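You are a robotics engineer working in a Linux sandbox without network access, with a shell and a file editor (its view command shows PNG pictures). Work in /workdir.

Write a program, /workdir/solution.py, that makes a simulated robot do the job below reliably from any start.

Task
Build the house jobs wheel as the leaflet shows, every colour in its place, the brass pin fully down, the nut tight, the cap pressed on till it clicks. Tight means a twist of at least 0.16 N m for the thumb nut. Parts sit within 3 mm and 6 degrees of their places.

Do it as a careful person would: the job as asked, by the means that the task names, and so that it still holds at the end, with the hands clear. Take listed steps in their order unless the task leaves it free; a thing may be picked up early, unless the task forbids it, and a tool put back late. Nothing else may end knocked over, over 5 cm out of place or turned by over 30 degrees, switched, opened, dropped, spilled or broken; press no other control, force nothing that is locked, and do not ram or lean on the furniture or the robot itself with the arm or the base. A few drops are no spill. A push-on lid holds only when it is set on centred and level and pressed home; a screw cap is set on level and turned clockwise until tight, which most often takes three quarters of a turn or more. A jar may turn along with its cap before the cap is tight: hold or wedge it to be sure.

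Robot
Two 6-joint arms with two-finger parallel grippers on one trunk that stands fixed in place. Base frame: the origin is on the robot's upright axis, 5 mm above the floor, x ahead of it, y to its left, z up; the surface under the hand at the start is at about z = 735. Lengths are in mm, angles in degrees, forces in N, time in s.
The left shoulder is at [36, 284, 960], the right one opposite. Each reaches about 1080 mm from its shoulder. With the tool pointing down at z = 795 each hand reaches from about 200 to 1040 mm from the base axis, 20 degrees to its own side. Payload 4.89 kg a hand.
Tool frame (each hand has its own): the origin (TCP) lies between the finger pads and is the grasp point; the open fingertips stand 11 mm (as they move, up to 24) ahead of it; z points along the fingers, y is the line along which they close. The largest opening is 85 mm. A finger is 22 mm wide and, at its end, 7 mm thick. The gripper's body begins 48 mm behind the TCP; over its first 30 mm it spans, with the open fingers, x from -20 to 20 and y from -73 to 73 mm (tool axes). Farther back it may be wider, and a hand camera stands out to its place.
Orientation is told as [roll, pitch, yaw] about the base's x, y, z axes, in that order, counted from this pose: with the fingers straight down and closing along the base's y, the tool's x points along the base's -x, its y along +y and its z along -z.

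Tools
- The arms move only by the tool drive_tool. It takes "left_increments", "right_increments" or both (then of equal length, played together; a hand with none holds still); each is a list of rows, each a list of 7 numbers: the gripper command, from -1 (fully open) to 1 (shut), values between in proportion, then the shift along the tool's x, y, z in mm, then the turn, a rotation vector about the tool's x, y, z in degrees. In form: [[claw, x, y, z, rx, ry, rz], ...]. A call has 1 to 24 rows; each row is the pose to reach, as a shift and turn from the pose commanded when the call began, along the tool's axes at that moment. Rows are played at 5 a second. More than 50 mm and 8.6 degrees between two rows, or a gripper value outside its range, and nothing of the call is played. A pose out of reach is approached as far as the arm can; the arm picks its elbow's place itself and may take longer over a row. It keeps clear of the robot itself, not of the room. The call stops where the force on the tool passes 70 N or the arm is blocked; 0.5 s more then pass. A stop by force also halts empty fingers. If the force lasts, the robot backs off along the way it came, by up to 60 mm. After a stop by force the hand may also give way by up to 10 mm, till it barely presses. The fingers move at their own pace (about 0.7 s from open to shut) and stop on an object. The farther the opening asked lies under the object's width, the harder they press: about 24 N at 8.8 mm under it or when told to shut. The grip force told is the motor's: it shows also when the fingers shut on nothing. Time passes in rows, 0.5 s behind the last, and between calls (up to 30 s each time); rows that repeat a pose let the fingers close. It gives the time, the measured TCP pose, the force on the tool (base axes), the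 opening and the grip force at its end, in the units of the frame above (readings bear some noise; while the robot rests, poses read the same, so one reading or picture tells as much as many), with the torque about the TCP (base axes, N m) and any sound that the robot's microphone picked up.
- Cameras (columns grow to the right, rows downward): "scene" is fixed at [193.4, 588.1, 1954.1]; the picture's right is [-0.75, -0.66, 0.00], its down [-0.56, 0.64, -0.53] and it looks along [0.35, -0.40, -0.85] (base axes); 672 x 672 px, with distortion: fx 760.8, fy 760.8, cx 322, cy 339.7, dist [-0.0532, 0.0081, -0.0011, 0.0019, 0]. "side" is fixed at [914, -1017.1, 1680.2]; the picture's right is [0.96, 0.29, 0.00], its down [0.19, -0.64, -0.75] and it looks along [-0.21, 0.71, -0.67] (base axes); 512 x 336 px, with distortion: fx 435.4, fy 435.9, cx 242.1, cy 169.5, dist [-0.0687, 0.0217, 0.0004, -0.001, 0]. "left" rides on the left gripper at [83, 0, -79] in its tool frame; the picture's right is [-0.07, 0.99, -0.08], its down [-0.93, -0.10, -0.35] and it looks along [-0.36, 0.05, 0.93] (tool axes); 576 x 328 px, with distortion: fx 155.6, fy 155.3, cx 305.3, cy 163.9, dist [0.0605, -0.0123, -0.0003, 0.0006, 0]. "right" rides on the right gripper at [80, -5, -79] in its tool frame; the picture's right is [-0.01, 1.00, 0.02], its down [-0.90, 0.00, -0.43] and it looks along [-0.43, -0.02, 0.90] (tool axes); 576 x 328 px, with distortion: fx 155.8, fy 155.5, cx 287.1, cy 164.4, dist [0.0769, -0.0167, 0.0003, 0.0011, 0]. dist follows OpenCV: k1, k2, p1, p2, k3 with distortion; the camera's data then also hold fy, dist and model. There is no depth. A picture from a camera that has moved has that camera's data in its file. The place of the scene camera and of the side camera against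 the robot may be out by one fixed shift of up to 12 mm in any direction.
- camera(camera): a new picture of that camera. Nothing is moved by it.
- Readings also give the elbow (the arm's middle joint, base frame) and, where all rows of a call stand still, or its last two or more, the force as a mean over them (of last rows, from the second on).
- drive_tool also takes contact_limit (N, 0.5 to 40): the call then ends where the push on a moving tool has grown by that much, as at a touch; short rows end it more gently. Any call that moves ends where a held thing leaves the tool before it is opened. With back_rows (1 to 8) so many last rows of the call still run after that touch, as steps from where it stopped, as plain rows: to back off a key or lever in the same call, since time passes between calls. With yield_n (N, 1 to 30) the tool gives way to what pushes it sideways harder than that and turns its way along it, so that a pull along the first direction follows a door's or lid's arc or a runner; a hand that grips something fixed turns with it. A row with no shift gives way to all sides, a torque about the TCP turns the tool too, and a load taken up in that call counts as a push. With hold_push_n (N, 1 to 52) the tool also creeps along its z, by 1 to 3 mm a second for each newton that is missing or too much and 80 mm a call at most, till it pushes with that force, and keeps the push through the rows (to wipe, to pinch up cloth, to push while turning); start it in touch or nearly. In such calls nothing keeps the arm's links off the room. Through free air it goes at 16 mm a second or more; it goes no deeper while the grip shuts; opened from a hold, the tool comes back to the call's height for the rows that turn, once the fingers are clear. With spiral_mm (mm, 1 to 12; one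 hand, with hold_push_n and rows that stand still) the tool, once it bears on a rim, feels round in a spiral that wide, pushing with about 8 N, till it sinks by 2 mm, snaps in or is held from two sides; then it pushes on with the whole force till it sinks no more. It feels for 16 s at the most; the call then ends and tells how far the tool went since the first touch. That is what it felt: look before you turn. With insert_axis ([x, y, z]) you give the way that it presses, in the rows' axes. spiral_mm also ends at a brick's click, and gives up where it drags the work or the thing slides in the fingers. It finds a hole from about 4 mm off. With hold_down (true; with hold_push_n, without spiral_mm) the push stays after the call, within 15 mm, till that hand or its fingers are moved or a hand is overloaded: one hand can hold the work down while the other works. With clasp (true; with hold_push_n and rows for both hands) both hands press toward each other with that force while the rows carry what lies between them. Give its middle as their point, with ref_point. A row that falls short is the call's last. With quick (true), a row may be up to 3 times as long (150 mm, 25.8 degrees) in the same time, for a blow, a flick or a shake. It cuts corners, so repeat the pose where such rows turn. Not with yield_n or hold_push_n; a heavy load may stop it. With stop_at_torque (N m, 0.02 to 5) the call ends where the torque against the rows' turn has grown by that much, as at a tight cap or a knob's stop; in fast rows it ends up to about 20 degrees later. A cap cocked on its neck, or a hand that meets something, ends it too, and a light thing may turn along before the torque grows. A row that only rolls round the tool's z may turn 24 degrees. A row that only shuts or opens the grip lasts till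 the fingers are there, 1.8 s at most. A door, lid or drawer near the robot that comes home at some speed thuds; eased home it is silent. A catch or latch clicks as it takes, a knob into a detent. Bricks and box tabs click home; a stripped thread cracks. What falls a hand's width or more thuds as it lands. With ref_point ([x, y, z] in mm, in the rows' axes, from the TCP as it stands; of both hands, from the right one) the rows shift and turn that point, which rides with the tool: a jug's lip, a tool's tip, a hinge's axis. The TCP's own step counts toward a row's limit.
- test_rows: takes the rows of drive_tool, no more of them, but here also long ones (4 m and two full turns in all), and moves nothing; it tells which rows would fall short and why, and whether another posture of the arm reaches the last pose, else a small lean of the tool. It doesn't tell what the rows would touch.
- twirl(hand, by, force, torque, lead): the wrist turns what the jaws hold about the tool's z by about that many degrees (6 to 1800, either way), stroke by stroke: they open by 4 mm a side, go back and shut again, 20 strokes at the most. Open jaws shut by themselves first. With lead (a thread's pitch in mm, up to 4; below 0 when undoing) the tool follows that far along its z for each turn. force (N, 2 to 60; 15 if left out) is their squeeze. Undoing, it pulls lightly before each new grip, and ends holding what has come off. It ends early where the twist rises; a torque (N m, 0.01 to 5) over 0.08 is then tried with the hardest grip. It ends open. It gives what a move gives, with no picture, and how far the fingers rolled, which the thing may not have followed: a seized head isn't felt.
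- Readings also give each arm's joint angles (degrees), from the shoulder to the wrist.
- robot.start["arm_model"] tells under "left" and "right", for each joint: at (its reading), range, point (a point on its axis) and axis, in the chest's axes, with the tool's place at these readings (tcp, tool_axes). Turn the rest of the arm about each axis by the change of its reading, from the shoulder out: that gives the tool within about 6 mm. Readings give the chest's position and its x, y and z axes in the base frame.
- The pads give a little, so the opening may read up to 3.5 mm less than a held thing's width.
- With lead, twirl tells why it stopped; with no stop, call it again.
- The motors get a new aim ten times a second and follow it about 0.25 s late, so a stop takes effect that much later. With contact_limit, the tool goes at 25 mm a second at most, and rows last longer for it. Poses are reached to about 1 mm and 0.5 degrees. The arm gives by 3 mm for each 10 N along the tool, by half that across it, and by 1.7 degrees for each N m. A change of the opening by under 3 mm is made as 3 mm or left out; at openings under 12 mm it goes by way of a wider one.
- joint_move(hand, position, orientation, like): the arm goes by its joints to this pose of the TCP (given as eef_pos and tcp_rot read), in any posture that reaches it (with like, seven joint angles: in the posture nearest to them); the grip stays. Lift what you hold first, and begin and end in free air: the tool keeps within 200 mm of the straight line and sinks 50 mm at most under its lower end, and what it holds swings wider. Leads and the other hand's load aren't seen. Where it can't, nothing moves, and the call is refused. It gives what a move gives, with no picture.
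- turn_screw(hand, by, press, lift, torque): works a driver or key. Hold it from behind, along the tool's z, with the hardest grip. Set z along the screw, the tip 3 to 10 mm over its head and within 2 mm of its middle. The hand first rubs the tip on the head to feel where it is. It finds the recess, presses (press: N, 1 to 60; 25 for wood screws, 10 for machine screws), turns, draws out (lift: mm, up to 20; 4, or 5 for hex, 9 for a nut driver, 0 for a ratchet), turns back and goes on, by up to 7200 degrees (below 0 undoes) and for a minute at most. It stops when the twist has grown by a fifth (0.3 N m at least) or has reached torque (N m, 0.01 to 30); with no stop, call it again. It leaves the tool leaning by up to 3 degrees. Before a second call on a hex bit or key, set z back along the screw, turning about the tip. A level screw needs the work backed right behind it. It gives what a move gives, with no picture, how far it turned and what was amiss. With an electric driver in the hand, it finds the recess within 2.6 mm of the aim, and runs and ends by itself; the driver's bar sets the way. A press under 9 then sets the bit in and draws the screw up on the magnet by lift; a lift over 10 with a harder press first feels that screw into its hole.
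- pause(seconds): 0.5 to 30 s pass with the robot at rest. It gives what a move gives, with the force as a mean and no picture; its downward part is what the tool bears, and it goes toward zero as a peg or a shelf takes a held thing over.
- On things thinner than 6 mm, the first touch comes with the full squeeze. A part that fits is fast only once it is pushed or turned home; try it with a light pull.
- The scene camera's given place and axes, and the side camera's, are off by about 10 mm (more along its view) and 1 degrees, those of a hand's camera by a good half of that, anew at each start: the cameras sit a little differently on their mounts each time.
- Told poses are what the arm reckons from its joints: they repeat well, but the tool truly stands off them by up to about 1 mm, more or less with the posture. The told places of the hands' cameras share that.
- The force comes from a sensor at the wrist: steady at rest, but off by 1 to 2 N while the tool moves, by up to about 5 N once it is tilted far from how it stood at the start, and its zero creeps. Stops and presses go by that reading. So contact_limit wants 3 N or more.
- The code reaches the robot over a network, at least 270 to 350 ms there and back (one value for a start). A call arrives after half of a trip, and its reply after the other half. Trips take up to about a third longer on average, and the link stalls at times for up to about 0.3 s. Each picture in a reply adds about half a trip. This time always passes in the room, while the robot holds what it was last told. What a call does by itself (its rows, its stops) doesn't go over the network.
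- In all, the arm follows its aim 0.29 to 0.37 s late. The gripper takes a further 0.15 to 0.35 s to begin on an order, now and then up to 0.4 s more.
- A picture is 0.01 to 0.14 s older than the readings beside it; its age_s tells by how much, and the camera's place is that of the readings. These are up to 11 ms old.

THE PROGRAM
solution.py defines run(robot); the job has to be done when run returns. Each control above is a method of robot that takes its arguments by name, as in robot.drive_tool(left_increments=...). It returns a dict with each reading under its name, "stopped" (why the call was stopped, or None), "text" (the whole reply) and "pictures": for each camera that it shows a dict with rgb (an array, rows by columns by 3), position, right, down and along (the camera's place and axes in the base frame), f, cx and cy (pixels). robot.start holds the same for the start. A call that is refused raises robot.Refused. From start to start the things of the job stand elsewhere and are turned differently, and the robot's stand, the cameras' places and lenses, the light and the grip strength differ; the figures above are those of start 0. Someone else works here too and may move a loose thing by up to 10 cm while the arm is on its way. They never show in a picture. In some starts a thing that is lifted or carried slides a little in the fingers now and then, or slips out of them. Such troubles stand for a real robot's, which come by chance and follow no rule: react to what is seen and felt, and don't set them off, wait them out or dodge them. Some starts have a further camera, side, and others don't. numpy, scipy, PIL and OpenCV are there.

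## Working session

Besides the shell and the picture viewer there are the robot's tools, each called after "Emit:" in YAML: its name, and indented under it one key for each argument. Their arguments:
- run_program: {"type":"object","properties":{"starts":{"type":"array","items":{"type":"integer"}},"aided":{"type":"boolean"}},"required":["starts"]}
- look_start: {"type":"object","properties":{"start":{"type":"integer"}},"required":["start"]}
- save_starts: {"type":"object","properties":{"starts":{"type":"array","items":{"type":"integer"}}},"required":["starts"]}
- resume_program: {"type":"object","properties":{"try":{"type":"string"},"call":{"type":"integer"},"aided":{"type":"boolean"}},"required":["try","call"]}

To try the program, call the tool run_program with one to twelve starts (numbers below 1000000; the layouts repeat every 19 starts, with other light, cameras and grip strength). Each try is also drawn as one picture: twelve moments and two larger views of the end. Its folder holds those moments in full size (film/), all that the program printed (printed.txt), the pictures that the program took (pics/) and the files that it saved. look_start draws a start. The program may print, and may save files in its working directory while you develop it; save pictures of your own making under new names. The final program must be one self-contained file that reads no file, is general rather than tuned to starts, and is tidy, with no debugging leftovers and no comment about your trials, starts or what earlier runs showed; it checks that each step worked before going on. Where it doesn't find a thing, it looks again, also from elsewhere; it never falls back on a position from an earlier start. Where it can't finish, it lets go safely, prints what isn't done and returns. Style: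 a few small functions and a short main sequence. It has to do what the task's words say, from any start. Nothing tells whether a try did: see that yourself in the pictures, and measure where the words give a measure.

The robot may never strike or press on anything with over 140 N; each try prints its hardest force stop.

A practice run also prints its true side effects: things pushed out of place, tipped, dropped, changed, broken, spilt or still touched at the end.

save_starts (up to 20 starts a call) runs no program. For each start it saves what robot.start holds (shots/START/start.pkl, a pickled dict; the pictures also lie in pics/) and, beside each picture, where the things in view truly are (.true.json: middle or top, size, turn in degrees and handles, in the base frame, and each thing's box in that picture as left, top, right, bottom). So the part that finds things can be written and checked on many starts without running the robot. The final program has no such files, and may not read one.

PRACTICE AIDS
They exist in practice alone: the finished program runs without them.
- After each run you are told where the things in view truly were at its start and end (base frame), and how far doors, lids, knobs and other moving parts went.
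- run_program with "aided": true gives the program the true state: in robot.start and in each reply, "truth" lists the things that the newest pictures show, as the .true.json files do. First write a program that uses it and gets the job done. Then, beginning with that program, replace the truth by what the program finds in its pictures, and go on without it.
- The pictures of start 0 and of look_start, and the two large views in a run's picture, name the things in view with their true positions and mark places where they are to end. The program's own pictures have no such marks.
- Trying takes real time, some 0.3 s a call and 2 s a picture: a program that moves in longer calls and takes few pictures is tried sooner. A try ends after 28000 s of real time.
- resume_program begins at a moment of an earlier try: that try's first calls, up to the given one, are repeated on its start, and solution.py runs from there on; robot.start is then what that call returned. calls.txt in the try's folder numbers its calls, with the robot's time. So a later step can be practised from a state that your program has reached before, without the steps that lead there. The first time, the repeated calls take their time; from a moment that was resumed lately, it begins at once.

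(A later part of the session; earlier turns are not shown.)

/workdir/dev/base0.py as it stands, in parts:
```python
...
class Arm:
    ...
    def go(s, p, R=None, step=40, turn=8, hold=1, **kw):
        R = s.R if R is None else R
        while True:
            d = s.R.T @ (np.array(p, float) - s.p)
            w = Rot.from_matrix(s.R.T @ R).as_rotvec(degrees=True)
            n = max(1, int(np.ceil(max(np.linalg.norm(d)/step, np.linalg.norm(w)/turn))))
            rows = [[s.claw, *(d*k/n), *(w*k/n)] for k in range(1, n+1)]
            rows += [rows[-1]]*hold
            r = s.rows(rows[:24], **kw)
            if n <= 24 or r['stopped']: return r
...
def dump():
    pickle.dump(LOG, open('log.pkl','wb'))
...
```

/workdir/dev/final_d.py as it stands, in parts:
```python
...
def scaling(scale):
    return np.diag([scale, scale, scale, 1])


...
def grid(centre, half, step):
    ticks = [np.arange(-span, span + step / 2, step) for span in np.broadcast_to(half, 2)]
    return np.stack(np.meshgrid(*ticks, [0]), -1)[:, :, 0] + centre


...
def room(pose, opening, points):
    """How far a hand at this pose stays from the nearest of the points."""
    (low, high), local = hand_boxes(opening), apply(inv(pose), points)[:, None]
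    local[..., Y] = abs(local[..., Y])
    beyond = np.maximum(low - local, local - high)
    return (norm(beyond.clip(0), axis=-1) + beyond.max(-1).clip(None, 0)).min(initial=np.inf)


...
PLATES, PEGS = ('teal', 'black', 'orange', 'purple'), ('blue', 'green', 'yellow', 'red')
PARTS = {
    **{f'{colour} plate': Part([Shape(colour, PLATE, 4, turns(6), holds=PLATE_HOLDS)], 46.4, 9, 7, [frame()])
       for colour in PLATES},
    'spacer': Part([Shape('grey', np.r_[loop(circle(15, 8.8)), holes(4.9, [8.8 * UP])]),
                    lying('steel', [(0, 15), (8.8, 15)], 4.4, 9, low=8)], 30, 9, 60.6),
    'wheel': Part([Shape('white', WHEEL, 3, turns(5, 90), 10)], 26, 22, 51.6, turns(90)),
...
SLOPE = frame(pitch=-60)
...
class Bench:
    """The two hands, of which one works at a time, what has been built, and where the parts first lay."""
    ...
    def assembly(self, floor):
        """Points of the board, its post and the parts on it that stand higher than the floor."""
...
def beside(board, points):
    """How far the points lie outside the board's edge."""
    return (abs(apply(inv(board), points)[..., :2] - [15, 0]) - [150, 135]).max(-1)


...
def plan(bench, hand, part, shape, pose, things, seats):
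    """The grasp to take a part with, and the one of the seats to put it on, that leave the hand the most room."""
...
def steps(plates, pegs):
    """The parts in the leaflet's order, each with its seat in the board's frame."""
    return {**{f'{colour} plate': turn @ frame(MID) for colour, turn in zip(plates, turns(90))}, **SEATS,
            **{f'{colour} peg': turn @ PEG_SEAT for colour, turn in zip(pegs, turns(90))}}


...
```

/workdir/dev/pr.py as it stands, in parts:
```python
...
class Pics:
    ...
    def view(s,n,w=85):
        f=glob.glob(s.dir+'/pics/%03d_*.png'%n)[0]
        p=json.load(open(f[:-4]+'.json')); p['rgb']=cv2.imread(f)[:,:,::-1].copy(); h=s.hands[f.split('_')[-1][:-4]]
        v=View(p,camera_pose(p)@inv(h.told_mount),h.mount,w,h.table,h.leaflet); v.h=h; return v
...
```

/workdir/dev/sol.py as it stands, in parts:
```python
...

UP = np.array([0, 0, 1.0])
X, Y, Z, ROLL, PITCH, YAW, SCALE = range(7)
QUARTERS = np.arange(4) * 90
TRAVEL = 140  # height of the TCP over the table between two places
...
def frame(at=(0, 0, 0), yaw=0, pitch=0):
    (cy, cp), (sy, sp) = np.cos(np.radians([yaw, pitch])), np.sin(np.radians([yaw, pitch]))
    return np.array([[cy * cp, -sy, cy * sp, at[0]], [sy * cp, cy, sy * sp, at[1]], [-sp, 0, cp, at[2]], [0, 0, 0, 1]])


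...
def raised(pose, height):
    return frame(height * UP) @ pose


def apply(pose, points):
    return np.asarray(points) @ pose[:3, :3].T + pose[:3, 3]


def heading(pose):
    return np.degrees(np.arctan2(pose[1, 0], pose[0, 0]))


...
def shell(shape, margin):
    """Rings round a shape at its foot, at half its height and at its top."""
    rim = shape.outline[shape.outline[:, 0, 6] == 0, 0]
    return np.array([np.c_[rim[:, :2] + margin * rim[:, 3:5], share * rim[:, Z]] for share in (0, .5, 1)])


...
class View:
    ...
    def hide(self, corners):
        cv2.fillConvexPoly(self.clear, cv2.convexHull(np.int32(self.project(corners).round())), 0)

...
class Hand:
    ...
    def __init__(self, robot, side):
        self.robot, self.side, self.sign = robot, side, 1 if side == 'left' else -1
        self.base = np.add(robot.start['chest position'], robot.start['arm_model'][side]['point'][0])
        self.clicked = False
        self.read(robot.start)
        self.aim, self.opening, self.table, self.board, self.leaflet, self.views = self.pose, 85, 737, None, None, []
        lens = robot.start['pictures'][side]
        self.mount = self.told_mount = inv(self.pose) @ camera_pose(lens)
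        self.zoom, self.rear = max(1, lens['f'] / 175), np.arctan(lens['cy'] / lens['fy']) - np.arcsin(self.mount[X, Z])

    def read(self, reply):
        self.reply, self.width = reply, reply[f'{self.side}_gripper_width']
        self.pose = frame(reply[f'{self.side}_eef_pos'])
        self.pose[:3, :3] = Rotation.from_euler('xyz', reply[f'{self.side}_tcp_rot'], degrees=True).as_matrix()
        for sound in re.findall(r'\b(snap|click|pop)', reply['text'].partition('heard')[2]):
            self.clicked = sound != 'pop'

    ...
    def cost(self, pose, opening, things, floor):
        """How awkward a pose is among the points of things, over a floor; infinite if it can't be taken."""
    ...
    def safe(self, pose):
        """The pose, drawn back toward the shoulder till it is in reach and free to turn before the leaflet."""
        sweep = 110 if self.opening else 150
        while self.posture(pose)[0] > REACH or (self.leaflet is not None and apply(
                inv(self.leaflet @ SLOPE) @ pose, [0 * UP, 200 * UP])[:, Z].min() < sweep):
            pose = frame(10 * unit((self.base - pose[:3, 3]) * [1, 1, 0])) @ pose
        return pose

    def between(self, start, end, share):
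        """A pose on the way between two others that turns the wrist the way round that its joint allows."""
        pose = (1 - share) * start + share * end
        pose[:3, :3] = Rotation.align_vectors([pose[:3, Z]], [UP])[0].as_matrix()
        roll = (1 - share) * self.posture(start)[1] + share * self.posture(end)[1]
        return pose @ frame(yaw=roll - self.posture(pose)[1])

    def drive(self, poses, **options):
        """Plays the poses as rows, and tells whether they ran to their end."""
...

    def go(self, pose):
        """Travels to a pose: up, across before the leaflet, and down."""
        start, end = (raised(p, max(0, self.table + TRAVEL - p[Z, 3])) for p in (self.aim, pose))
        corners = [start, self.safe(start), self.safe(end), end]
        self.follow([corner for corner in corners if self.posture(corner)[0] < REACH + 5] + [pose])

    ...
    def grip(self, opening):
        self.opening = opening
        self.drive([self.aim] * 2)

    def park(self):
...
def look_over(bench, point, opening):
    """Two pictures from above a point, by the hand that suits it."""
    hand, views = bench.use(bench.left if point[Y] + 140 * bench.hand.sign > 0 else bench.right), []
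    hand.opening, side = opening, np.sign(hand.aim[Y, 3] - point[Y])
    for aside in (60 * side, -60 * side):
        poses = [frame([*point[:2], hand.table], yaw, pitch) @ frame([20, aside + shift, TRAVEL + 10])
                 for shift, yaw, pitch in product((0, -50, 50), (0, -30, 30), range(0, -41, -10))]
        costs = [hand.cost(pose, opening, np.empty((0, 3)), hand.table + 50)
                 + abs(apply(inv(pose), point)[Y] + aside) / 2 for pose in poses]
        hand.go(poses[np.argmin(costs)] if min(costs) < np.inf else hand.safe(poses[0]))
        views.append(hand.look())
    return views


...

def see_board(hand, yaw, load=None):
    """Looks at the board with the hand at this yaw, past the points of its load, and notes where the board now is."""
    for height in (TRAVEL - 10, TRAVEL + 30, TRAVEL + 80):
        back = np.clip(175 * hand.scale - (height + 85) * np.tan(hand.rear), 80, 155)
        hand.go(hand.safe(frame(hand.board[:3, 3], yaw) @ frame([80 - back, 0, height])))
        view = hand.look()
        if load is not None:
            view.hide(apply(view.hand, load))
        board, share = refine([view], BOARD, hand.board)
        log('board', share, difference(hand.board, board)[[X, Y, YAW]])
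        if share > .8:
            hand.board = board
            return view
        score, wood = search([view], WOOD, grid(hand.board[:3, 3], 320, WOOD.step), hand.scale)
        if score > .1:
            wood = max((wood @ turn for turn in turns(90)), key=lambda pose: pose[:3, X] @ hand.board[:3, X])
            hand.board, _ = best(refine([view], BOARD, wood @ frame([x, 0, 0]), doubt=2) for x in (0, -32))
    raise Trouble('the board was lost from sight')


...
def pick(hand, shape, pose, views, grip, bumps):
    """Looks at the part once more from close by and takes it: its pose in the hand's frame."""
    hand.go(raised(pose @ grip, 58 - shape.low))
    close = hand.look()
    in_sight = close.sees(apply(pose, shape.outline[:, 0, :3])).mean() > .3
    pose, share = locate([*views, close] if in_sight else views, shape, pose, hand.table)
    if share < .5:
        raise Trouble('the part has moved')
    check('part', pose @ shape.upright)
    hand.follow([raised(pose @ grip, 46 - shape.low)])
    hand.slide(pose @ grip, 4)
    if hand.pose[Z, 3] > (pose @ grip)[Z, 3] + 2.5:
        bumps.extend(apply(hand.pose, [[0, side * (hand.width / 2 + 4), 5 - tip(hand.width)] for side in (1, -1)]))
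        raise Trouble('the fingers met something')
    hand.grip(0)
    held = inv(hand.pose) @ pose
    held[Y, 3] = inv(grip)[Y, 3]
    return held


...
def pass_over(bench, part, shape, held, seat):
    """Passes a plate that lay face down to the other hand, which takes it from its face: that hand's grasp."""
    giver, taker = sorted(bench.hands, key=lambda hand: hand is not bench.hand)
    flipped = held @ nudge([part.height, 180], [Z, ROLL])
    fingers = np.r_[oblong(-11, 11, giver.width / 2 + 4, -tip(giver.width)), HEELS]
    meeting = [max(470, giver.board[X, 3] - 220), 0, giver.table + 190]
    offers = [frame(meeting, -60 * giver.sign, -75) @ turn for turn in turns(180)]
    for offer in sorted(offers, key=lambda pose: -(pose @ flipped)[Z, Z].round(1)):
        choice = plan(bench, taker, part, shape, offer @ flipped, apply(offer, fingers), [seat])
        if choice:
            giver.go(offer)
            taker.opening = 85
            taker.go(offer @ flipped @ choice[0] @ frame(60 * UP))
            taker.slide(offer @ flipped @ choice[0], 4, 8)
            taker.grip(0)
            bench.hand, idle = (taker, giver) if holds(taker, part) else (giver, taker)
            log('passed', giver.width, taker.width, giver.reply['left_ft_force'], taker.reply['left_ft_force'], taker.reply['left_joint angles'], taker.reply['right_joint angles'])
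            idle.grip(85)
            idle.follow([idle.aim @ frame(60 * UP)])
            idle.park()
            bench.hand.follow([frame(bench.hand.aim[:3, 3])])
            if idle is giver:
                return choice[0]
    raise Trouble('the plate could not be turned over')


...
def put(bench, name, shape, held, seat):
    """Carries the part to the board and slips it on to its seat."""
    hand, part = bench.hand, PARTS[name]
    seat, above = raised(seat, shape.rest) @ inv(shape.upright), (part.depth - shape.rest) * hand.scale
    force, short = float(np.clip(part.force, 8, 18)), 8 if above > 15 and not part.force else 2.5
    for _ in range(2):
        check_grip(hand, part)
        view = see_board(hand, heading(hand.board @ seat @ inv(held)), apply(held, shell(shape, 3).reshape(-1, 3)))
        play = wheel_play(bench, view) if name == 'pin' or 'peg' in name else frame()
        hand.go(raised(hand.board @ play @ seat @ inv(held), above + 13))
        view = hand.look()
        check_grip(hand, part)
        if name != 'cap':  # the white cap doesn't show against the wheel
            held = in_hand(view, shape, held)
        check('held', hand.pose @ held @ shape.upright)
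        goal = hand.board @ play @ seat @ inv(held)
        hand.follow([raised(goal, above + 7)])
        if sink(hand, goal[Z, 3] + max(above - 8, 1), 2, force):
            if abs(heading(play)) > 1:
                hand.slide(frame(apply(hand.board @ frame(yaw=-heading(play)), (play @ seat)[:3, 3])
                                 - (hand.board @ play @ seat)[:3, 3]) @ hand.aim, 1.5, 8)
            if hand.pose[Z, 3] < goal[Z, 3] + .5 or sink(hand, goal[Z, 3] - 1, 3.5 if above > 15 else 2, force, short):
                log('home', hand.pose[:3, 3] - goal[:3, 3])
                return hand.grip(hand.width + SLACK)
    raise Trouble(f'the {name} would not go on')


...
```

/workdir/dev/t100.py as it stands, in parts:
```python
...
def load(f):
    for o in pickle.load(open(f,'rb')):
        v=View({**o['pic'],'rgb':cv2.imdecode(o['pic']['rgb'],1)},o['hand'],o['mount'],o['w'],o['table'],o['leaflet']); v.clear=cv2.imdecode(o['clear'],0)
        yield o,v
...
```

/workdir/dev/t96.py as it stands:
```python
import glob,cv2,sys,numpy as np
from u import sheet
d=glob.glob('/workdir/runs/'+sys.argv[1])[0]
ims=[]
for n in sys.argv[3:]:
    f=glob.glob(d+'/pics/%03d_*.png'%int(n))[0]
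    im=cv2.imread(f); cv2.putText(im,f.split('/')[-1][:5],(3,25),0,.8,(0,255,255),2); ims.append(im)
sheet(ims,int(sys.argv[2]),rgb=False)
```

```bash
cd /workdir/dev; python - <<'E'
s=open('sol.py').read()
def rep(a,b):
    global s
    assert s.count(a)==1,a; s=s.replace(a,b)
rep("UP = np.array([0, 0, 1.0])\n","UP, NOTHING = np.array([0, 0, 1.0]), np.empty((0, 3))\n")
rep("""def apply(pose, points):""","""def at_least(pose, height):
    return raised(pose, max(0, height - pose[Z, 3]))


def apply(pose, points):""")
rep("        self.clicked = False\n","        self.clicked, self.load = False, NOTHING\n")
rep('''    def go(self, pose):
        """Travels to a pose: up, across before the leaflet, and down."""
        start, end = (raised(p, max(0, self.table + TRAVEL - p[Z, 3])) for p in (self.aim, pose))
        corners = [start, self.safe(start), self.safe(end), end]
''','''    def droop(self, pose):
        """How much higher the hand has to be at this pose for the points of its load to clear the post."""
        return (-1.25 * self.load @ pose[Z, :3] - 50).max(initial=0)

    def go(self, pose):
        """Travels to a pose: up, across before the leaflet, and down."""
        start, end = (at_least(p, self.table + TRAVEL) for p in (self.aim, pose))
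        droop = max(self.droop(self.between(start, end, share)) for share in np.linspace(0, 1, 9))
        corners = [start, *(self.safe(at_least(p, self.table + TRAVEL + droop)) for p in (start, end)), end]
''')
rep("""        self.opening = opening
        self.drive([self.aim] * 2)
""","""        self.opening, self.load = opening, NOTHING if opening else self.load
        self.drive([self.aim] * 2)
""")
rep("""        costs = [hand.cost(pose, opening, np.empty((0, 3)), hand.table + 50)
                 + abs(apply(inv(pose), point)[Y] + aside) / 2 for pose in poses]
""","""        costs = [hand.cost(pose, opening, NOTHING, hand.table + 50) + abs(apply(inv(pose), point)[Y] + aside) / 2
                 for pose in poses]
""")
rep('''def see_board(hand, yaw, load=None):
    """Looks at the board with the hand at this yaw, past the points of its load, and notes where the board now is."""
    for height in (TRAVEL - 10, TRAVEL + 30, TRAVEL + 80):
''','''def see_board(hand, yaw):
    """Looks at the board with the hand at this yaw, past its load, and notes where the board now is."""
    for height in TRAVEL + hand.droop(frame()) + np.array([-10, 30, 80]):
''')
rep("""        if load is not None:
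            view.hide(apply(view.hand, load))
""","""        if len(hand.load):
            view.hide(apply(view.hand, hand.load))
""")
rep("see_board(hand, heading(hand.board @ seat @ inv(held)), apply(held, shell(shape, 3).reshape(-1, 3)))","see_board(hand, heading(hand.board @ seat @ inv(held)))")
rep("""    held[Y, 3] = inv(grip)[Y, 3]
""","""    held[Y, 3] = inv(grip)[Y, 3]
    hand.load = apply(held, shell(shape, 3).reshape(-1, 3))
""")
rep("""            taker.grip(0)
""","""            taker.grip(0)
            taker.load = apply(inv(taker.pose) @ offer, giver.load)
""")
open('sol.py','w').write(s)
E
python -c "
import json
j=json.load(open('../shots/4014/pics/000_scene.true.json')); print(j.keys()); print(json.dumps(j)[:1500])"; grep -l "leaflet" t*.py e*.py | tr '\n' ' '; grep -h " leaflet 0" ../runs/030*/log.txt; grep -h " calibrated" ../runs/030*/log.txt | head -4
```

```text
dict_keys(['time_s', 'things'])
{"time_s": 0.0, "things": [{"name": "jobs board", "centre": [655.0, 72.0, 772.0], "size": [287.0, 319.0, 79.0], "yaw": -95.0, "tilt": 0, "foot_top_z": [732.0, 811.0], "box": [154, 303, 395, 516]}, {"name": "alarms plate", "centre": [881.0, 325.0, 737.0], "size": [174.0, 68.0, 10.0], "yaw": 6.0, "tilt": 0, "foot_top_z": [732.0, 742.0], "box": [171, 565, 275, 654]}, {"name": "bins plate", "centre": [425.0, 413.0, 737.0], "size": [174.0, 68.0, 10.0], "yaw": 53.0, "tilt": 0, "foot_top_z": [732.0, 742.0], "box": [487, 438, 536, 546]}, {"name": "hob plate", "centre": [608.0, 355.0, 737.0], "size": [174.0, 68.0, 10.0], "yaw": -86.0, "tilt": 0, "foot_top_z": [732.0, 742.0], "box": [355, 480, 435, 572]}, {"name": "dishes plate", "centre": [693.0, 332.0, 737.0], "size": [174.0, 68.0, 10.0], "yaw": -101.0, "tilt": 0, "foot_top_z": [732.0, 742.0], "box": [309, 490, 374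, 599]}, {"name": "spacer", "centre": [437.0, -363.0, 737.0], "size": [32.0, 32.0, 10.0], "yaw": -22.0, "tilt": 0, "foot_top_z": [732.0, 742.0], "box": [249, 191, 266, 205]}, {"name": "rota wheel", "centre": [739.0, -193.0, 744.0], "size": [152.0, 152.0, 23.0], "yaw": -81.0, "tilt": 0, "foot_top_z": [732.0, 756.0], "box": [116, 283, 202, 354]}, {"name": "washer", "centre": [690.0, -411.0, 735.0], "size": [28.0, 28.0, 5.0], "yaw": 50.0, "tilt": 0, "foot_top_z": [732.0, 738.0], "box": [130, 229, 144, 240]}, {"name": "room peg", "centre": [412.0, -184.0, 750.0], "size": [21.0, 21.0, 36.0], "yaw": -46.0, "tilt": 0, "foot_top_z"
t100.py t27.py t49.py t50.py t62.py t63.py t64.py t67.py t7.py t99.py e60.py e62.py e68.py e8.py   23    51 leaflet 0.48 [836.34 138.29 748.98] 2.14 408.10 0.97
  23    53 leaflet 0.74 [874.83  29.67 738.39] 6.65 419.50 0.97
  23    52 leaflet 0.50 [943.88  39.86 743.67] -0.78 448.17 0.92
  23    52 leaflet 0.69 [882.09 -42.56 746.2 ] 0.30 394.80 1.00
  23    52 leaflet 0.70 [895.51 119.39 733.  ] 2.59 416.56 1.00
  23    56 leaflet 0.53 [878.83  40.45 749.94] -1.77 438.57 0.95
  41    91 leaflet 0.46 [857.6   51.42 735.44] -0.43 422.91 1.00
  23    54 leaflet 0.43 [858.96 -22.09 741.02] 1.74 397.94 0.94
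  23    54 leaflet 0.68 [ 841.45 -199.44  743.33] 0.19 389.32 1.00
  23    52 leaflet 0.49 [1032.5    39.62  745.44] -1.99 430.05 1.00
  23    53 leaflet 0.51 [ 890.22 -104.25  734.95] -4.50 433.51 0.97
  23    52 leaflet 0.48 [1015.09   26.9   739.25] 3.41 377.33 0.59
  28    62 leaflet 0.70 [1012.63   56.33  739.25] 3.38 436.39 0.97
  19    32 calibrated 0.64 0.99 [619.37  98.07 758.57] -10.31 0.9354 [ 2.61 -1.92  4.68 -0.24 -0.54 -0.47]
  56   106 calibrated 0.70 0.96 [619.37  98.42 757.59] -10.53 0.9336 [-2.27 -1.24 11.22 -0.17 -0.39 -0.1 ]
  19    35 calibrated 0.68 1.00 [663.45  78.05 748.17] -2.89 0.9489 [ 3.84 -3.1  -1.83 -0.14 -0.79  0.25]
  56   111 calibrated 0.70 0.99 [663.3  78.1 747.4] -2.85 0.9484 [ 2.86  2.65  2.69 -0.32 -0.28 -0.05]
```

```bash
cd /workdir/dev; cat > t107.py <<'E'
# clearance of the hand and its load on the way from a pick to the seat
import sys,glob,pickle,re,os,importlib,numpy as np
np.set_printoptions(precision=1,suppress=True,linewidth=170)
S=importlib.import_module(sys.argv[1]); globals().update({k:v for k,v in vars(S).items() if k[0]!='_'})
from scipy.spatial import cKDTree
if not os.path.exists('lay.pkl'):
    from rp import Run
    L=[]
    for d in sorted(glob.glob('/workdir/runs/019*')+glob.glob('/workdir/runs/02[2-5]*')):
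        try: r=Run(os.path.basename(d))
        except Exception as e: print(d,e); continue
        h=r.hands['right']; T=r.start.get('truth')
        if T and h.board is not None and h.leaflet is not None:
            st={k:v for k,v in r.start.items()}; st['pictures']={k:{a:b for a,b in p.items() if a!='rgb'} for k,p in st['pictures'].items()}
            L.append((d.split('start')[-1],st,h.board,h.leaflet,h.table))
    pickle.dump(L,open('lay.pkl','wb')); print(len(L),sorted({int(l[0])%19 for l in L}))
L=pickle.load(open('lay.pkl','rb')); rng=np.random.default_rng(0)
class R: pass
NAME={'rota wheel':'wheel','spacer':'spacer','stop pin':'pin','washer':'washer','thumb nut':'nut','end cap':'cap'}
res=[]
for no,st,board,leaflet,table in L[int(sys.argv[2])::int(sys.argv[3])]:
    r=R(); r.start=st; b=Bench(r); sc=norm(board[:3,0])
    for h in b.hands:
        h.board,h.leaflet,h.table=board,leaflet,table; h.rows=[]
        def drive(poses,h=h,**k): h.rows+=poses; h.aim=h.pose=poses[-1]; h.reply={'stopped':None}; return True
        h.drive=drive
    T={}; pl=list(rng.permutation(PLATES)); pg=list(rng.permutation(PEGS)); seen=set(); holder=np.empty((0,3))
    for t in st['truth']:
        if tuple(t['centre']) in seen: continue
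        seen.add(tuple(t['centre'])); p=frame([*t['centre'][:2],table],t['yaw']+90)@scaling(sc)
        if 'plate' in t['name']: T[pl.pop()+' plate']=p@frame([10.3,0,0])
        elif t['name']=='room peg': T[pg.pop()+' peg']=p
        elif t['name'] in NAME: T[NAME[t['name']]]=p
        elif 'holder' in t['name']: holder=apply(frame([*t['centre'][:2],table+20],t['yaw']),grid(0,(t['size'][0]/2,t['size'][1]/2),8).reshape(-1,3))
    page=apply(leaflet@SLOPE,grid([165,0,0],(165,220),8).reshape(-1,3))
    for name,seat in steps(PLATES,PEGS).items():
        part=PARTS[name]; shape=part.shapes[0]
        if name in T:
            pose=T.pop(name); h=b.hand=b.left if pose[Y,3]+140*b.hand.sign>0 else b.right
            things=np.vstack([holder]+[apply(p,shell(PARTS[n].shapes[0],0)[-1]) for n,p in T.items()])
            ch=plan(b,h,part,shape,pose,things[norm(things-pose[:3,3],axis=1)<170],[seat@t for t in part.turns])
            if ch:
                grip,s2=ch; held=inv(grip); h.aim=h.pose=pose@grip; h.opening=0; h.rows=[]
                load=apply(held,shell(shape,0).reshape(-1,3)); h.load=apply(held,shell(shape,3).reshape(-1,3))
                height=TRAVEL-10+(h.droop(frame()) if hasattr(h,'droop') else 0)
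                back=np.clip(175*h.scale-(height+85)*np.tan(h.rear),80,155)
                h.go(h.safe(frame(h.board[:3,3],heading(h.board@s2@grip))@frame([80-back,0,height])))
                h.go(raised(h.board@s2@grip,part.depth*sc+13))
                rows=[p for p in h.rows if p[Z,3]>table+130]
                rows=[h.between(a,c,s) for a,c in zip(rows,rows[1:]) for s in (0,.33,.67)]
                P=np.concatenate([apply(p,load) for p in rows]); A=b.assembly(table+20)
                g=[cKDTree(q).query(P)[0].min() for q in (A,page,things)]+[min(room(p,part.width,page[::3]) for p in rows[::2])]
                res.append(g)
                if min(g)<22: print(no,name,h.side,'pitch',round(np.degrees(np.arccos(min(1,(pose@grip)[2,2])))),'post/page/things/hand-page',np.array(g),flush=True)
            else: print(no,name,'no plan')
        b.built[name]=seat
print(len(res),np.min(res,0))
E
export OMP_NUM_THREADS=1 OPENBLAS_NUM_THREADS=1; timeout 200 python t107.py sol 0 100;  (timeout 370 python t107.py sol_v11 0 1 > o0.txt 2>&1 &  timeout 370 python t107.py sol 0 1 > o1.txt 2>&1; wait); tail -n 70 o0.txt o1.txt
```

```text
42 [0, 1, 2, 3, 4, 5, 6, 7, 8, 9, 10, 11, 12, 14, 15, 16, 17, 18]
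55 nut right pitch 35 post/page/things/hand-page [ 38.1   25.04 130.74  19.13]
14 [29.37 25.04 63.9  19.13]
==> o0.txt <==
66 red peg right pitch 0 post/page/things/hand-page [ 21.4 239.8  86.7 244.3]
67 pin right pitch 15 post/page/things/hand-page [ 14.2 196.1  88.2 195.6]
67 blue peg right pitch 15 post/page/things/hand-page [ 18.9 178.6 103.1 177.3]
67 green peg right pitch 15 post/page/things/hand-page [ 18.8 224.2  80.2 220.9]
67 yellow peg right pitch 0 post/page/things/hand-page [ 21.9 239.4 104.2 237.8]
67 red peg right pitch 0 post/page/things/hand-page [ 21.9 234.6  82.5 230.9]
68 pin right pitch 0 post/page/things/hand-page [ 10.9 208.3  63.4 209.2]
68 blue peg right pitch 0 post/page/things/hand-page [ 16.8 177.9  71.  176.4]
68 green peg right pitch 0 post/page/things/hand-page [ 16.8 217.9 101.  216.1]
68 yellow peg right pitch 0 post/page/things/hand-page [ 17.7 240.1  92.5 237.7]
68 red peg right pitch 0 post/page/things/hand-page [ 17.7 169.2 117.6 170.5]
69 pin right pitch 0 post/page/things/hand-page [ 21.3 224.8  72.1 223.7]
71 pin right pitch 0 post/page/things/hand-page [  9.6 198.7  52.9 196.8]
71 blue peg right pitch 0 post/page/things/hand-page [ 15.6 190.8  84.4 189.6]
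71 green peg right pitch 0 post/page/things/hand-page [ 16.8 244.8 101.8 241.6]
73 pin right pitch 0 post/page/things/hand-page [ 19.3 202.8  57.  202.5]
81 pin right pitch 0 post/page/things/hand-page [ 11.5 205.7  67.8 206.5]
81 blue peg right pitch 0 post/page/things/hand-page [ 17.1 178.6  96.3 178.5]
81 green peg right pitch 5 post/page/things/hand-page [ 16.4 226.8  80.9 224.4]
91 pin right pitch 0 post/page/things/hand-page [ 13.6 334.6  60.4 325.7]
91 blue peg right pitch 0 post/page/things/hand-page [ 19.3 306.7  87.5 298.5]
91 green peg right pitch 0 post/page/things/hand-page [ 19.7 202.6  68.8 193.4]
91 yellow peg right pitch 0 post/page/things/hand-page [ 20.7 100.6 174.8 102.3]
91 red peg right pitch 0 post/page/things/hand-page [ 21.2 282.2  87.8 284.3]
100 purple plate left pitch 25 post/page/things/hand-page [  1.7  15.3 114.8  73.3]
100 pin right pitch 0 post/page/things/hand-page [ 10.6 205.4  67.7 206.1]
100 blue peg right pitch 0 post/page/things/hand-page [ 16.6 178.2  77.4 178.1]
100 green peg right pitch 0 post/page/things/hand-page [ 17.3 226.7  95.1 224. ]
102 spacer right pitch 15 post/page/things/hand-page [ 34.7  37.8 104.3  14.5]
102 pin right pitch 0 post/page/things/hand-page [ 11.1 189.9  54.4 191.3]
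102 blue peg right pitch 15 post/page/things/hand-page [ 14.7 161.8  79.2 163.7]
102 green peg right pitch 0 post/page/things/hand-page [ 17.5 209.8  82.  207.6]
102 yellow peg right pitch 5 post/page/things/hand-page [ 18.2 227.   84.8 229.5]
102 red peg right pitch 0 post/page/things/hand-page [ 18.5 219.6 140.4 217.1]
103 teal plate left pitch 25 post/page/things/hand-page [ 16.7  86.9  93.2 156.8]
103 pin right pitch 5 post/page/things/hand-page [ 21.  177.1  67.  178.3]
104 pin right pitch 0 post/page/things/hand-page [14.5 85.  92.1 63.7]
104 blue peg right pitch 0 post/page/things/hand-page [ 20.2 210.7  95.7 201.5]
104 green peg right pitch 0 post/page/things/hand-page [ 21.3 261.   82.6 255.9]
105 pin right pitch 15 post/page/things/hand-page [ 14.2 195.6  88.2 195.2]
105 blue peg right pitch 15 post/page/things/hand-page [ 18.7 177.9  80.2 176.5]
105 green peg right pitch 15 post/page/things/hand-page [ 18.8 223.6  67.1 220.3]
105 yellow peg right pitch 0 post/page/things/hand-page [ 21.9 240.3 127.6 238.7]
105 red peg right pitch 0 post/page/things/hand-page [ 21.9 233.7  82.9 230. ]
106 pin right pitch 0 post/page/things/hand-page [ 10.6 208.5  60.1 209.3]
106 blue peg right pitch 0 post/page/things/hand-page [ 16.5 174.1  88.2 173.4]
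106 green peg right pitch 0 post/page/things/hand-page [ 16.5 218.3  73.  216.5]
107 pin right pitch 0 post/page/things/hand-page [ 20.3 224.7  72.2 223.8]
109 pin right pitch 0 post/page/things/hand-page [ 10.6 186.2  54.5 186.1]
109 blue peg right pitch 0 post/page/things/hand-page [ 16.6 190.4 102.  189.2]
109 green peg right pitch 0 post/page/things/hand-page [ 17.  209.4  92.4 211.9]
109 yellow peg right pitch 0 post/page/things/hand-page [ 18.7 256.5  84.2 258.7]
109 red peg right pitch 0 post/page/things/hand-page [ 18.7 243.8  83.6 240.7]
110 pin right pitch 0 post/page/things/hand-page [ 12.7 333.6  60.3 324.7]
110 blue peg right pitch 0 post/page/things/hand-page [ 18.6 206.   68.8 195.1]
110 green peg right pitch 0 post/page/things/hand-page [ 19.2 280.8  87.8 283.1]
111 pin right pitch 0 post/page/things/hand-page [ 18.3 203.2  57.  202.8]
112 nut right pitch 35 post/page/things/hand-page [ 38.2  26.1 131.6  20. ]
115 yellow peg right pitch 0 post/page/things/hand-page [ 21.2 184.9  85.5 158.6]
115 red peg right pitch 0 post/page/things/hand-page [ 21.2 338.3 102.4 327. ]
116 pin right pitch 0 post/page/things/hand-page [ 19.1 197.   79.2 200.7]
116 pin right pitch 0 post/page/things/hand-page [ 19.1 197.   79.1 200.8]
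117 pin right pitch 15 post/page/things/hand-page [17.5 68.6 81.3 47.9]
118 pin right pitch 0 post/page/things/hand-page [ 21.4 144.5  57.9 111.9]
118 nut right pitch 25 post/page/things/hand-page [37.5 58.3 78.1 18.8]
119 black plate left pitch 25 post/page/things/hand-page [ 13.2  36.  103.3  74. ]
119 pin right pitch 0 post/page/things/hand-page [ 11.1 205.5  67.8 206.2]
119 blue peg right pitch 0 post/page/things/hand-page [ 16.8 178.3  82.4 178.2]
119 green peg right pitch 5 post/page/things/hand-page [ 16.3 226.5  81.  224.1]
588 [ 1.7 15.3 52.9 14.5]

==> o1.txt <==
55 nut right pitch 35 post/page/things/hand-page [ 38.1  25.  130.7  19.1]
58 yellow peg right pitch 0 post/page/things/hand-page [ 20.6 267.9  83.6 265.3]
58 red peg right pitch 0 post/page/things/hand-page [ 21.1 312.5  96.3 303.4]
61 nut right pitch 25 post/page/things/hand-page [37.8 59.7 78.2 19.5]
62 blue peg right pitch 5 post/page/things/hand-page [ 17.2 178.   81.  178.2]
62 green peg right pitch 0 post/page/things/hand-page [ 17.5 227.1  94.  224.5]
62 yellow peg right pitch 0 post/page/things/hand-page [ 20.4 193.  105.5 199. ]
62 red peg right pitch 0 post/page/things/hand-page [ 20.4 234.5  82.3 231.5]
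64 spacer right pitch 15 post/page/things/hand-page [ 34.7  38.5 104.4  16.2]
64 blue peg right pitch 0 post/page/things/hand-page [ 16.5 163.   82.  167.7]
64 green peg right pitch 5 post/page/things/hand-page [ 17.1 209.5  87.2 201.9]
66 blue peg right pitch 0 post/page/things/hand-page [ 21.2 217.   82.3 217. ]
66 green peg right pitch 0 post/page/things/hand-page [ 21.2 190.5  98.1 187.5]
66 yellow peg right pitch 0 post/page/things/hand-page [ 21.4 272.6 102.4 270.2]
66 red peg right pitch 0 post/page/things/hand-page [ 21.4 239.8  86.7 244.3]
67 blue peg right pitch 15 post/page/things/hand-page [ 21.6 178.6 103.1 177.3]
67 green peg right pitch 15 post/page/things/hand-page [ 21.5 224.2  82.9 220.9]
67 yellow peg right pitch 0 post/page/things/hand-page [ 21.9 239.4 104.2 237.8]
67 red peg right pitch 0 post/page/things/hand-page [ 21.9 234.6  82.5 230.9]
68 blue peg right pitch 0 post/page/things/hand-page [ 16.8 177.9  71.  176.4]
68 green peg right pitch 0 post/page/things/hand-page [ 16.8 217.9 101.  216.1]
68 yellow peg right pitch 0 post/page/things/hand-page [ 17.7 240.1  92.5 237.7]
68 red peg right pitch 0 post/page/things/hand-page [ 17.7 169.2 117.6 170.5]
71 blue peg right pitch 0 post/page/things/hand-page [ 15.6 190.8  84.4 189.6]
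71 green peg right pitch 0 post/page/things/hand-page [ 16.8 244.8 101.8 241.6]
81 blue peg right pitch 0 post/page/things/hand-page [ 17.1 178.6  96.3 178.5]
81 green peg right pitch 5 post/page/things/hand-page [ 17.3 226.8  80.9 224.4]
91 blue peg right pitch 0 post/page/things/hand-page [ 19.3 306.7  87.5 298.5]
91 green peg right pitch 0 post/page/things/hand-page [ 19.7 202.6  68.8 193.4]
91 yellow peg right pitch 0 post/page/things/hand-page [ 20.7 100.6 174.8 102.3]
91 red peg right pitch 0 post/page/things/hand-page [ 21.2 282.2  87.8 284.3]
100 purple plate left pitch 25 post/page/things/hand-page [ 39.4  19.9 114.8  73.3]
100 blue peg right pitch 0 post/page/things/hand-page [ 16.6 178.2  77.4 178.1]
100 green peg right pitch 0 post/page/things/hand-page [ 17.3 226.7  95.1 224. ]
102 spacer right pitch 15 post/page/things/hand-page [ 34.7  37.8 104.3  14.5]
102 blue peg right pitch 15 post/page/things/hand-page [ 18.5 161.8  79.2 163.7]
102 green peg right pitch 0 post/page/things/hand-page [ 17.5 209.8  82.  207.6]
102 yellow peg right pitch 5 post/page/things/hand-page [ 19.1 227.1  85.6 229.7]
102 red peg right pitch 0 post/page/things/hand-page [ 18.5 219.6 140.4 217.1]
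104 blue peg right pitch 0 post/page/things/hand-page [ 20.2 210.7  95.7 201.5]
104 green peg right pitch 0 post/page/things/hand-page [ 21.3 261.   82.6 255.9]
105 blue peg right pitch 15 post/page/things/hand-page [ 21.5 177.9  82.9 176.5]
105 green peg right pitch 15 post/page/things/hand-page [ 21.5 223.6  69.7 220.3]
105 yellow peg right pitch 0 post/page/things/hand-page [ 21.9 240.3 127.6 238.7]
105 red peg right pitch 0 post/page/things/hand-page [ 21.9 233.7  82.9 230. ]
106 blue peg right pitch 0 post/page/things/hand-page [ 16.5 174.1  88.2 173.4]
106 green peg right pitch 0 post/page/things/hand-page [ 16.5 218.3  73.  216.5]
109 blue peg right pitch 0 post/page/things/hand-page [ 16.6 190.4 102.  189.2]
109 green peg right pitch 0 post/page/things/hand-page [ 17.  209.4  92.4 211.9]
109 yellow peg right pitch 0 post/page/things/hand-page [ 18.7 256.5  84.2 258.7]
109 red peg right pitch 0 post/page/things/hand-page [ 18.7 243.8  83.6 240.7]
110 blue peg right pitch 0 post/page/things/hand-page [ 18.6 206.   68.8 195.1]
110 green peg right pitch 0 post/page/things/hand-page [ 19.2 280.8  87.8 283.1]
112 nut right pitch 35 post/page/things/hand-page [ 38.2  26.1 131.6  20. ]
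115 yellow peg right pitch 0 post/page/things/hand-page [ 21.2 184.9  85.5 158.6]
115 red peg right pitch 0 post/page/things/hand-page [ 21.2 338.3 102.4 327. ]
118 nut right pitch 25 post/page/things/hand-page [37.5 58.3 78.1 18.8]
119 blue peg right pitch 0 post/page/things/hand-page [ 16.8 178.3  82.4 178.2]
119 green peg right pitch 5 post/page/things/hand-page [ 17.1 226.5  81.  224.1]
588 [15.6 19.9 60.3 14.5]
```

```bash
cd /workdir/dev; python - <<'E'
s=open('t107.py').read()
a=s.index("    for name,seat in steps(PLATES,PEGS).items():")
head,body=s[:a],s[a:]
body=body.replace("for name,seat in steps(PLATES,PEGS).items():","for name,seat in [x for x in steps(PLATES,PEGS).items() if 'plate' in x[0] or x[0]=='wheel']*int(sys.argv[4]):")
body=body.replace("pose=T.pop(name); h=","""
            while True:
                pose=frame([rng.uniform(650,950),rng.uniform(150,480)*(-1 if name=='wheel' else 1),table],rng.uniform(0,360))@scaling(sc); Q=apply(pose,shell(shape,8)[0])
                if beside(board,Q).min()>0 and (abs(apply(inv(leaflet),Q)[:,:2]-[100,0])>[103,223]).any(-1).all(): break
            h=""".strip('\n').lstrip())
body=body.replace("things=np.vstack([holder]+[apply(p,shell(PARTS[n].shapes[0],0)[-1]) for n,p in T.items()])","things=grid([650,0,table+40],450,15).reshape(-1,3)")
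body=body.replace("things[norm(things-pose[:3,3],axis=1)<170]","things[:0]").replace("        b.built[name]=seat\n","")
body=body.replace("else: print(no,name,'no plan')","else: print(no,name,'no plan',pose[:2,3],round(heading(pose)),apply(inv(leaflet),pose[:3,3])[:2])").replace("np.array(g),flush","np.array(g),apply(inv(leaflet),pose[:3,3])[:2],'hold',round(norm(grip[:2,3])),'at row',cKDTree(page).query(P)[0].argmin()//len(load)//3,len(rows)//3,flush").replace('min(g)<22','min(g)<14')
open('t108.py','w').write(head+body)
E
export OMP_NUM_THREADS=1 OPENBLAS_NUM_THREADS=1; (timeout 550 python t108.py sol 0 2 5 > o0.txt 2>&1 &  timeout 550 python t108.py sol 1 2 5 > o1.txt 2>&1; wait); tail -n 50 o0.txt o1.txt
```

```text
==> o0.txt <==
75 teal plate left pitch 0 post/page/things/hand-page [49.6 12.9 76.7 48.9] [ 79.  300.7] hold 42 at row 1 19
105 teal plate no plan [938.3 428.9] -66 [-55.9 381. ]
524 [30.  12.9 63.5 18.5]

==> o1.txt <==
65 teal plate no plan [919.3 467. ] -143 [-131.9  434. ]
524 [30.1 16.9 63.7 32.2]
```

```bash
cd /workdir/dev; python t96.py '036*4012' 3 210 212 214 216 218 220; cp ../v/a.png ../v/b.png; python t96.py '036*4004' 3 090 092 095 097 099 102; python -c "
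import cv2,numpy as np
cv2.imwrite('../v/a.png',np.vstack([cv2.imread('../v/b.png'),cv2.imread('../v/a.png')]))"; python - <<'E'
import json,glob
for d,ns in (('4012',(210,212,214,216,218,220)),('4004',(90,92,95,97,99))):
    for n in ns:
        j=json.load(open(glob.glob(f'/workdir/runs/036*{d}/pics/%03d_*.json'%n)[0])); print(d,n,j['position'],j['along'])
E
```

```text
4012 210 [572.2, 141.6, 946.8] [0.3681, -0.0476, -0.9286]
4012 212 [730.9, -7.6, 938.6] [0.48, -0.2246, -0.8481]
4012 214 [641.6, -94.3, 917.2] [0.6006, -0.2918, -0.7444]
4012 216 [705.9, -83.4, 876.9] [0.4451, -0.1003, -0.8898]
4012 218 [705.8, -83.2, 932.4] [0.4452, -0.1004, -0.8898]
4012 220 [572.6, 148.1, 946.9] [0.3675, -0.0707, -0.9273]
4004 90 [278.1, 327.1, 955.0] [0.3646, 0.0404, -0.9303]
4004 92 [255.2, 244.5, 955.1] [0.3361, -0.1439, -0.9307]
4004 95 [332.2, 188.5, 884.4] [-0.0018, 0.3636, -0.9316]
4004 97 [333.0, 188.6, 939.1] [-0.0021, 0.3638, -0.9315]
4004 99 [615.5, -38.4, 949.5] [-0.0042, 0.3645, -0.9312]
```

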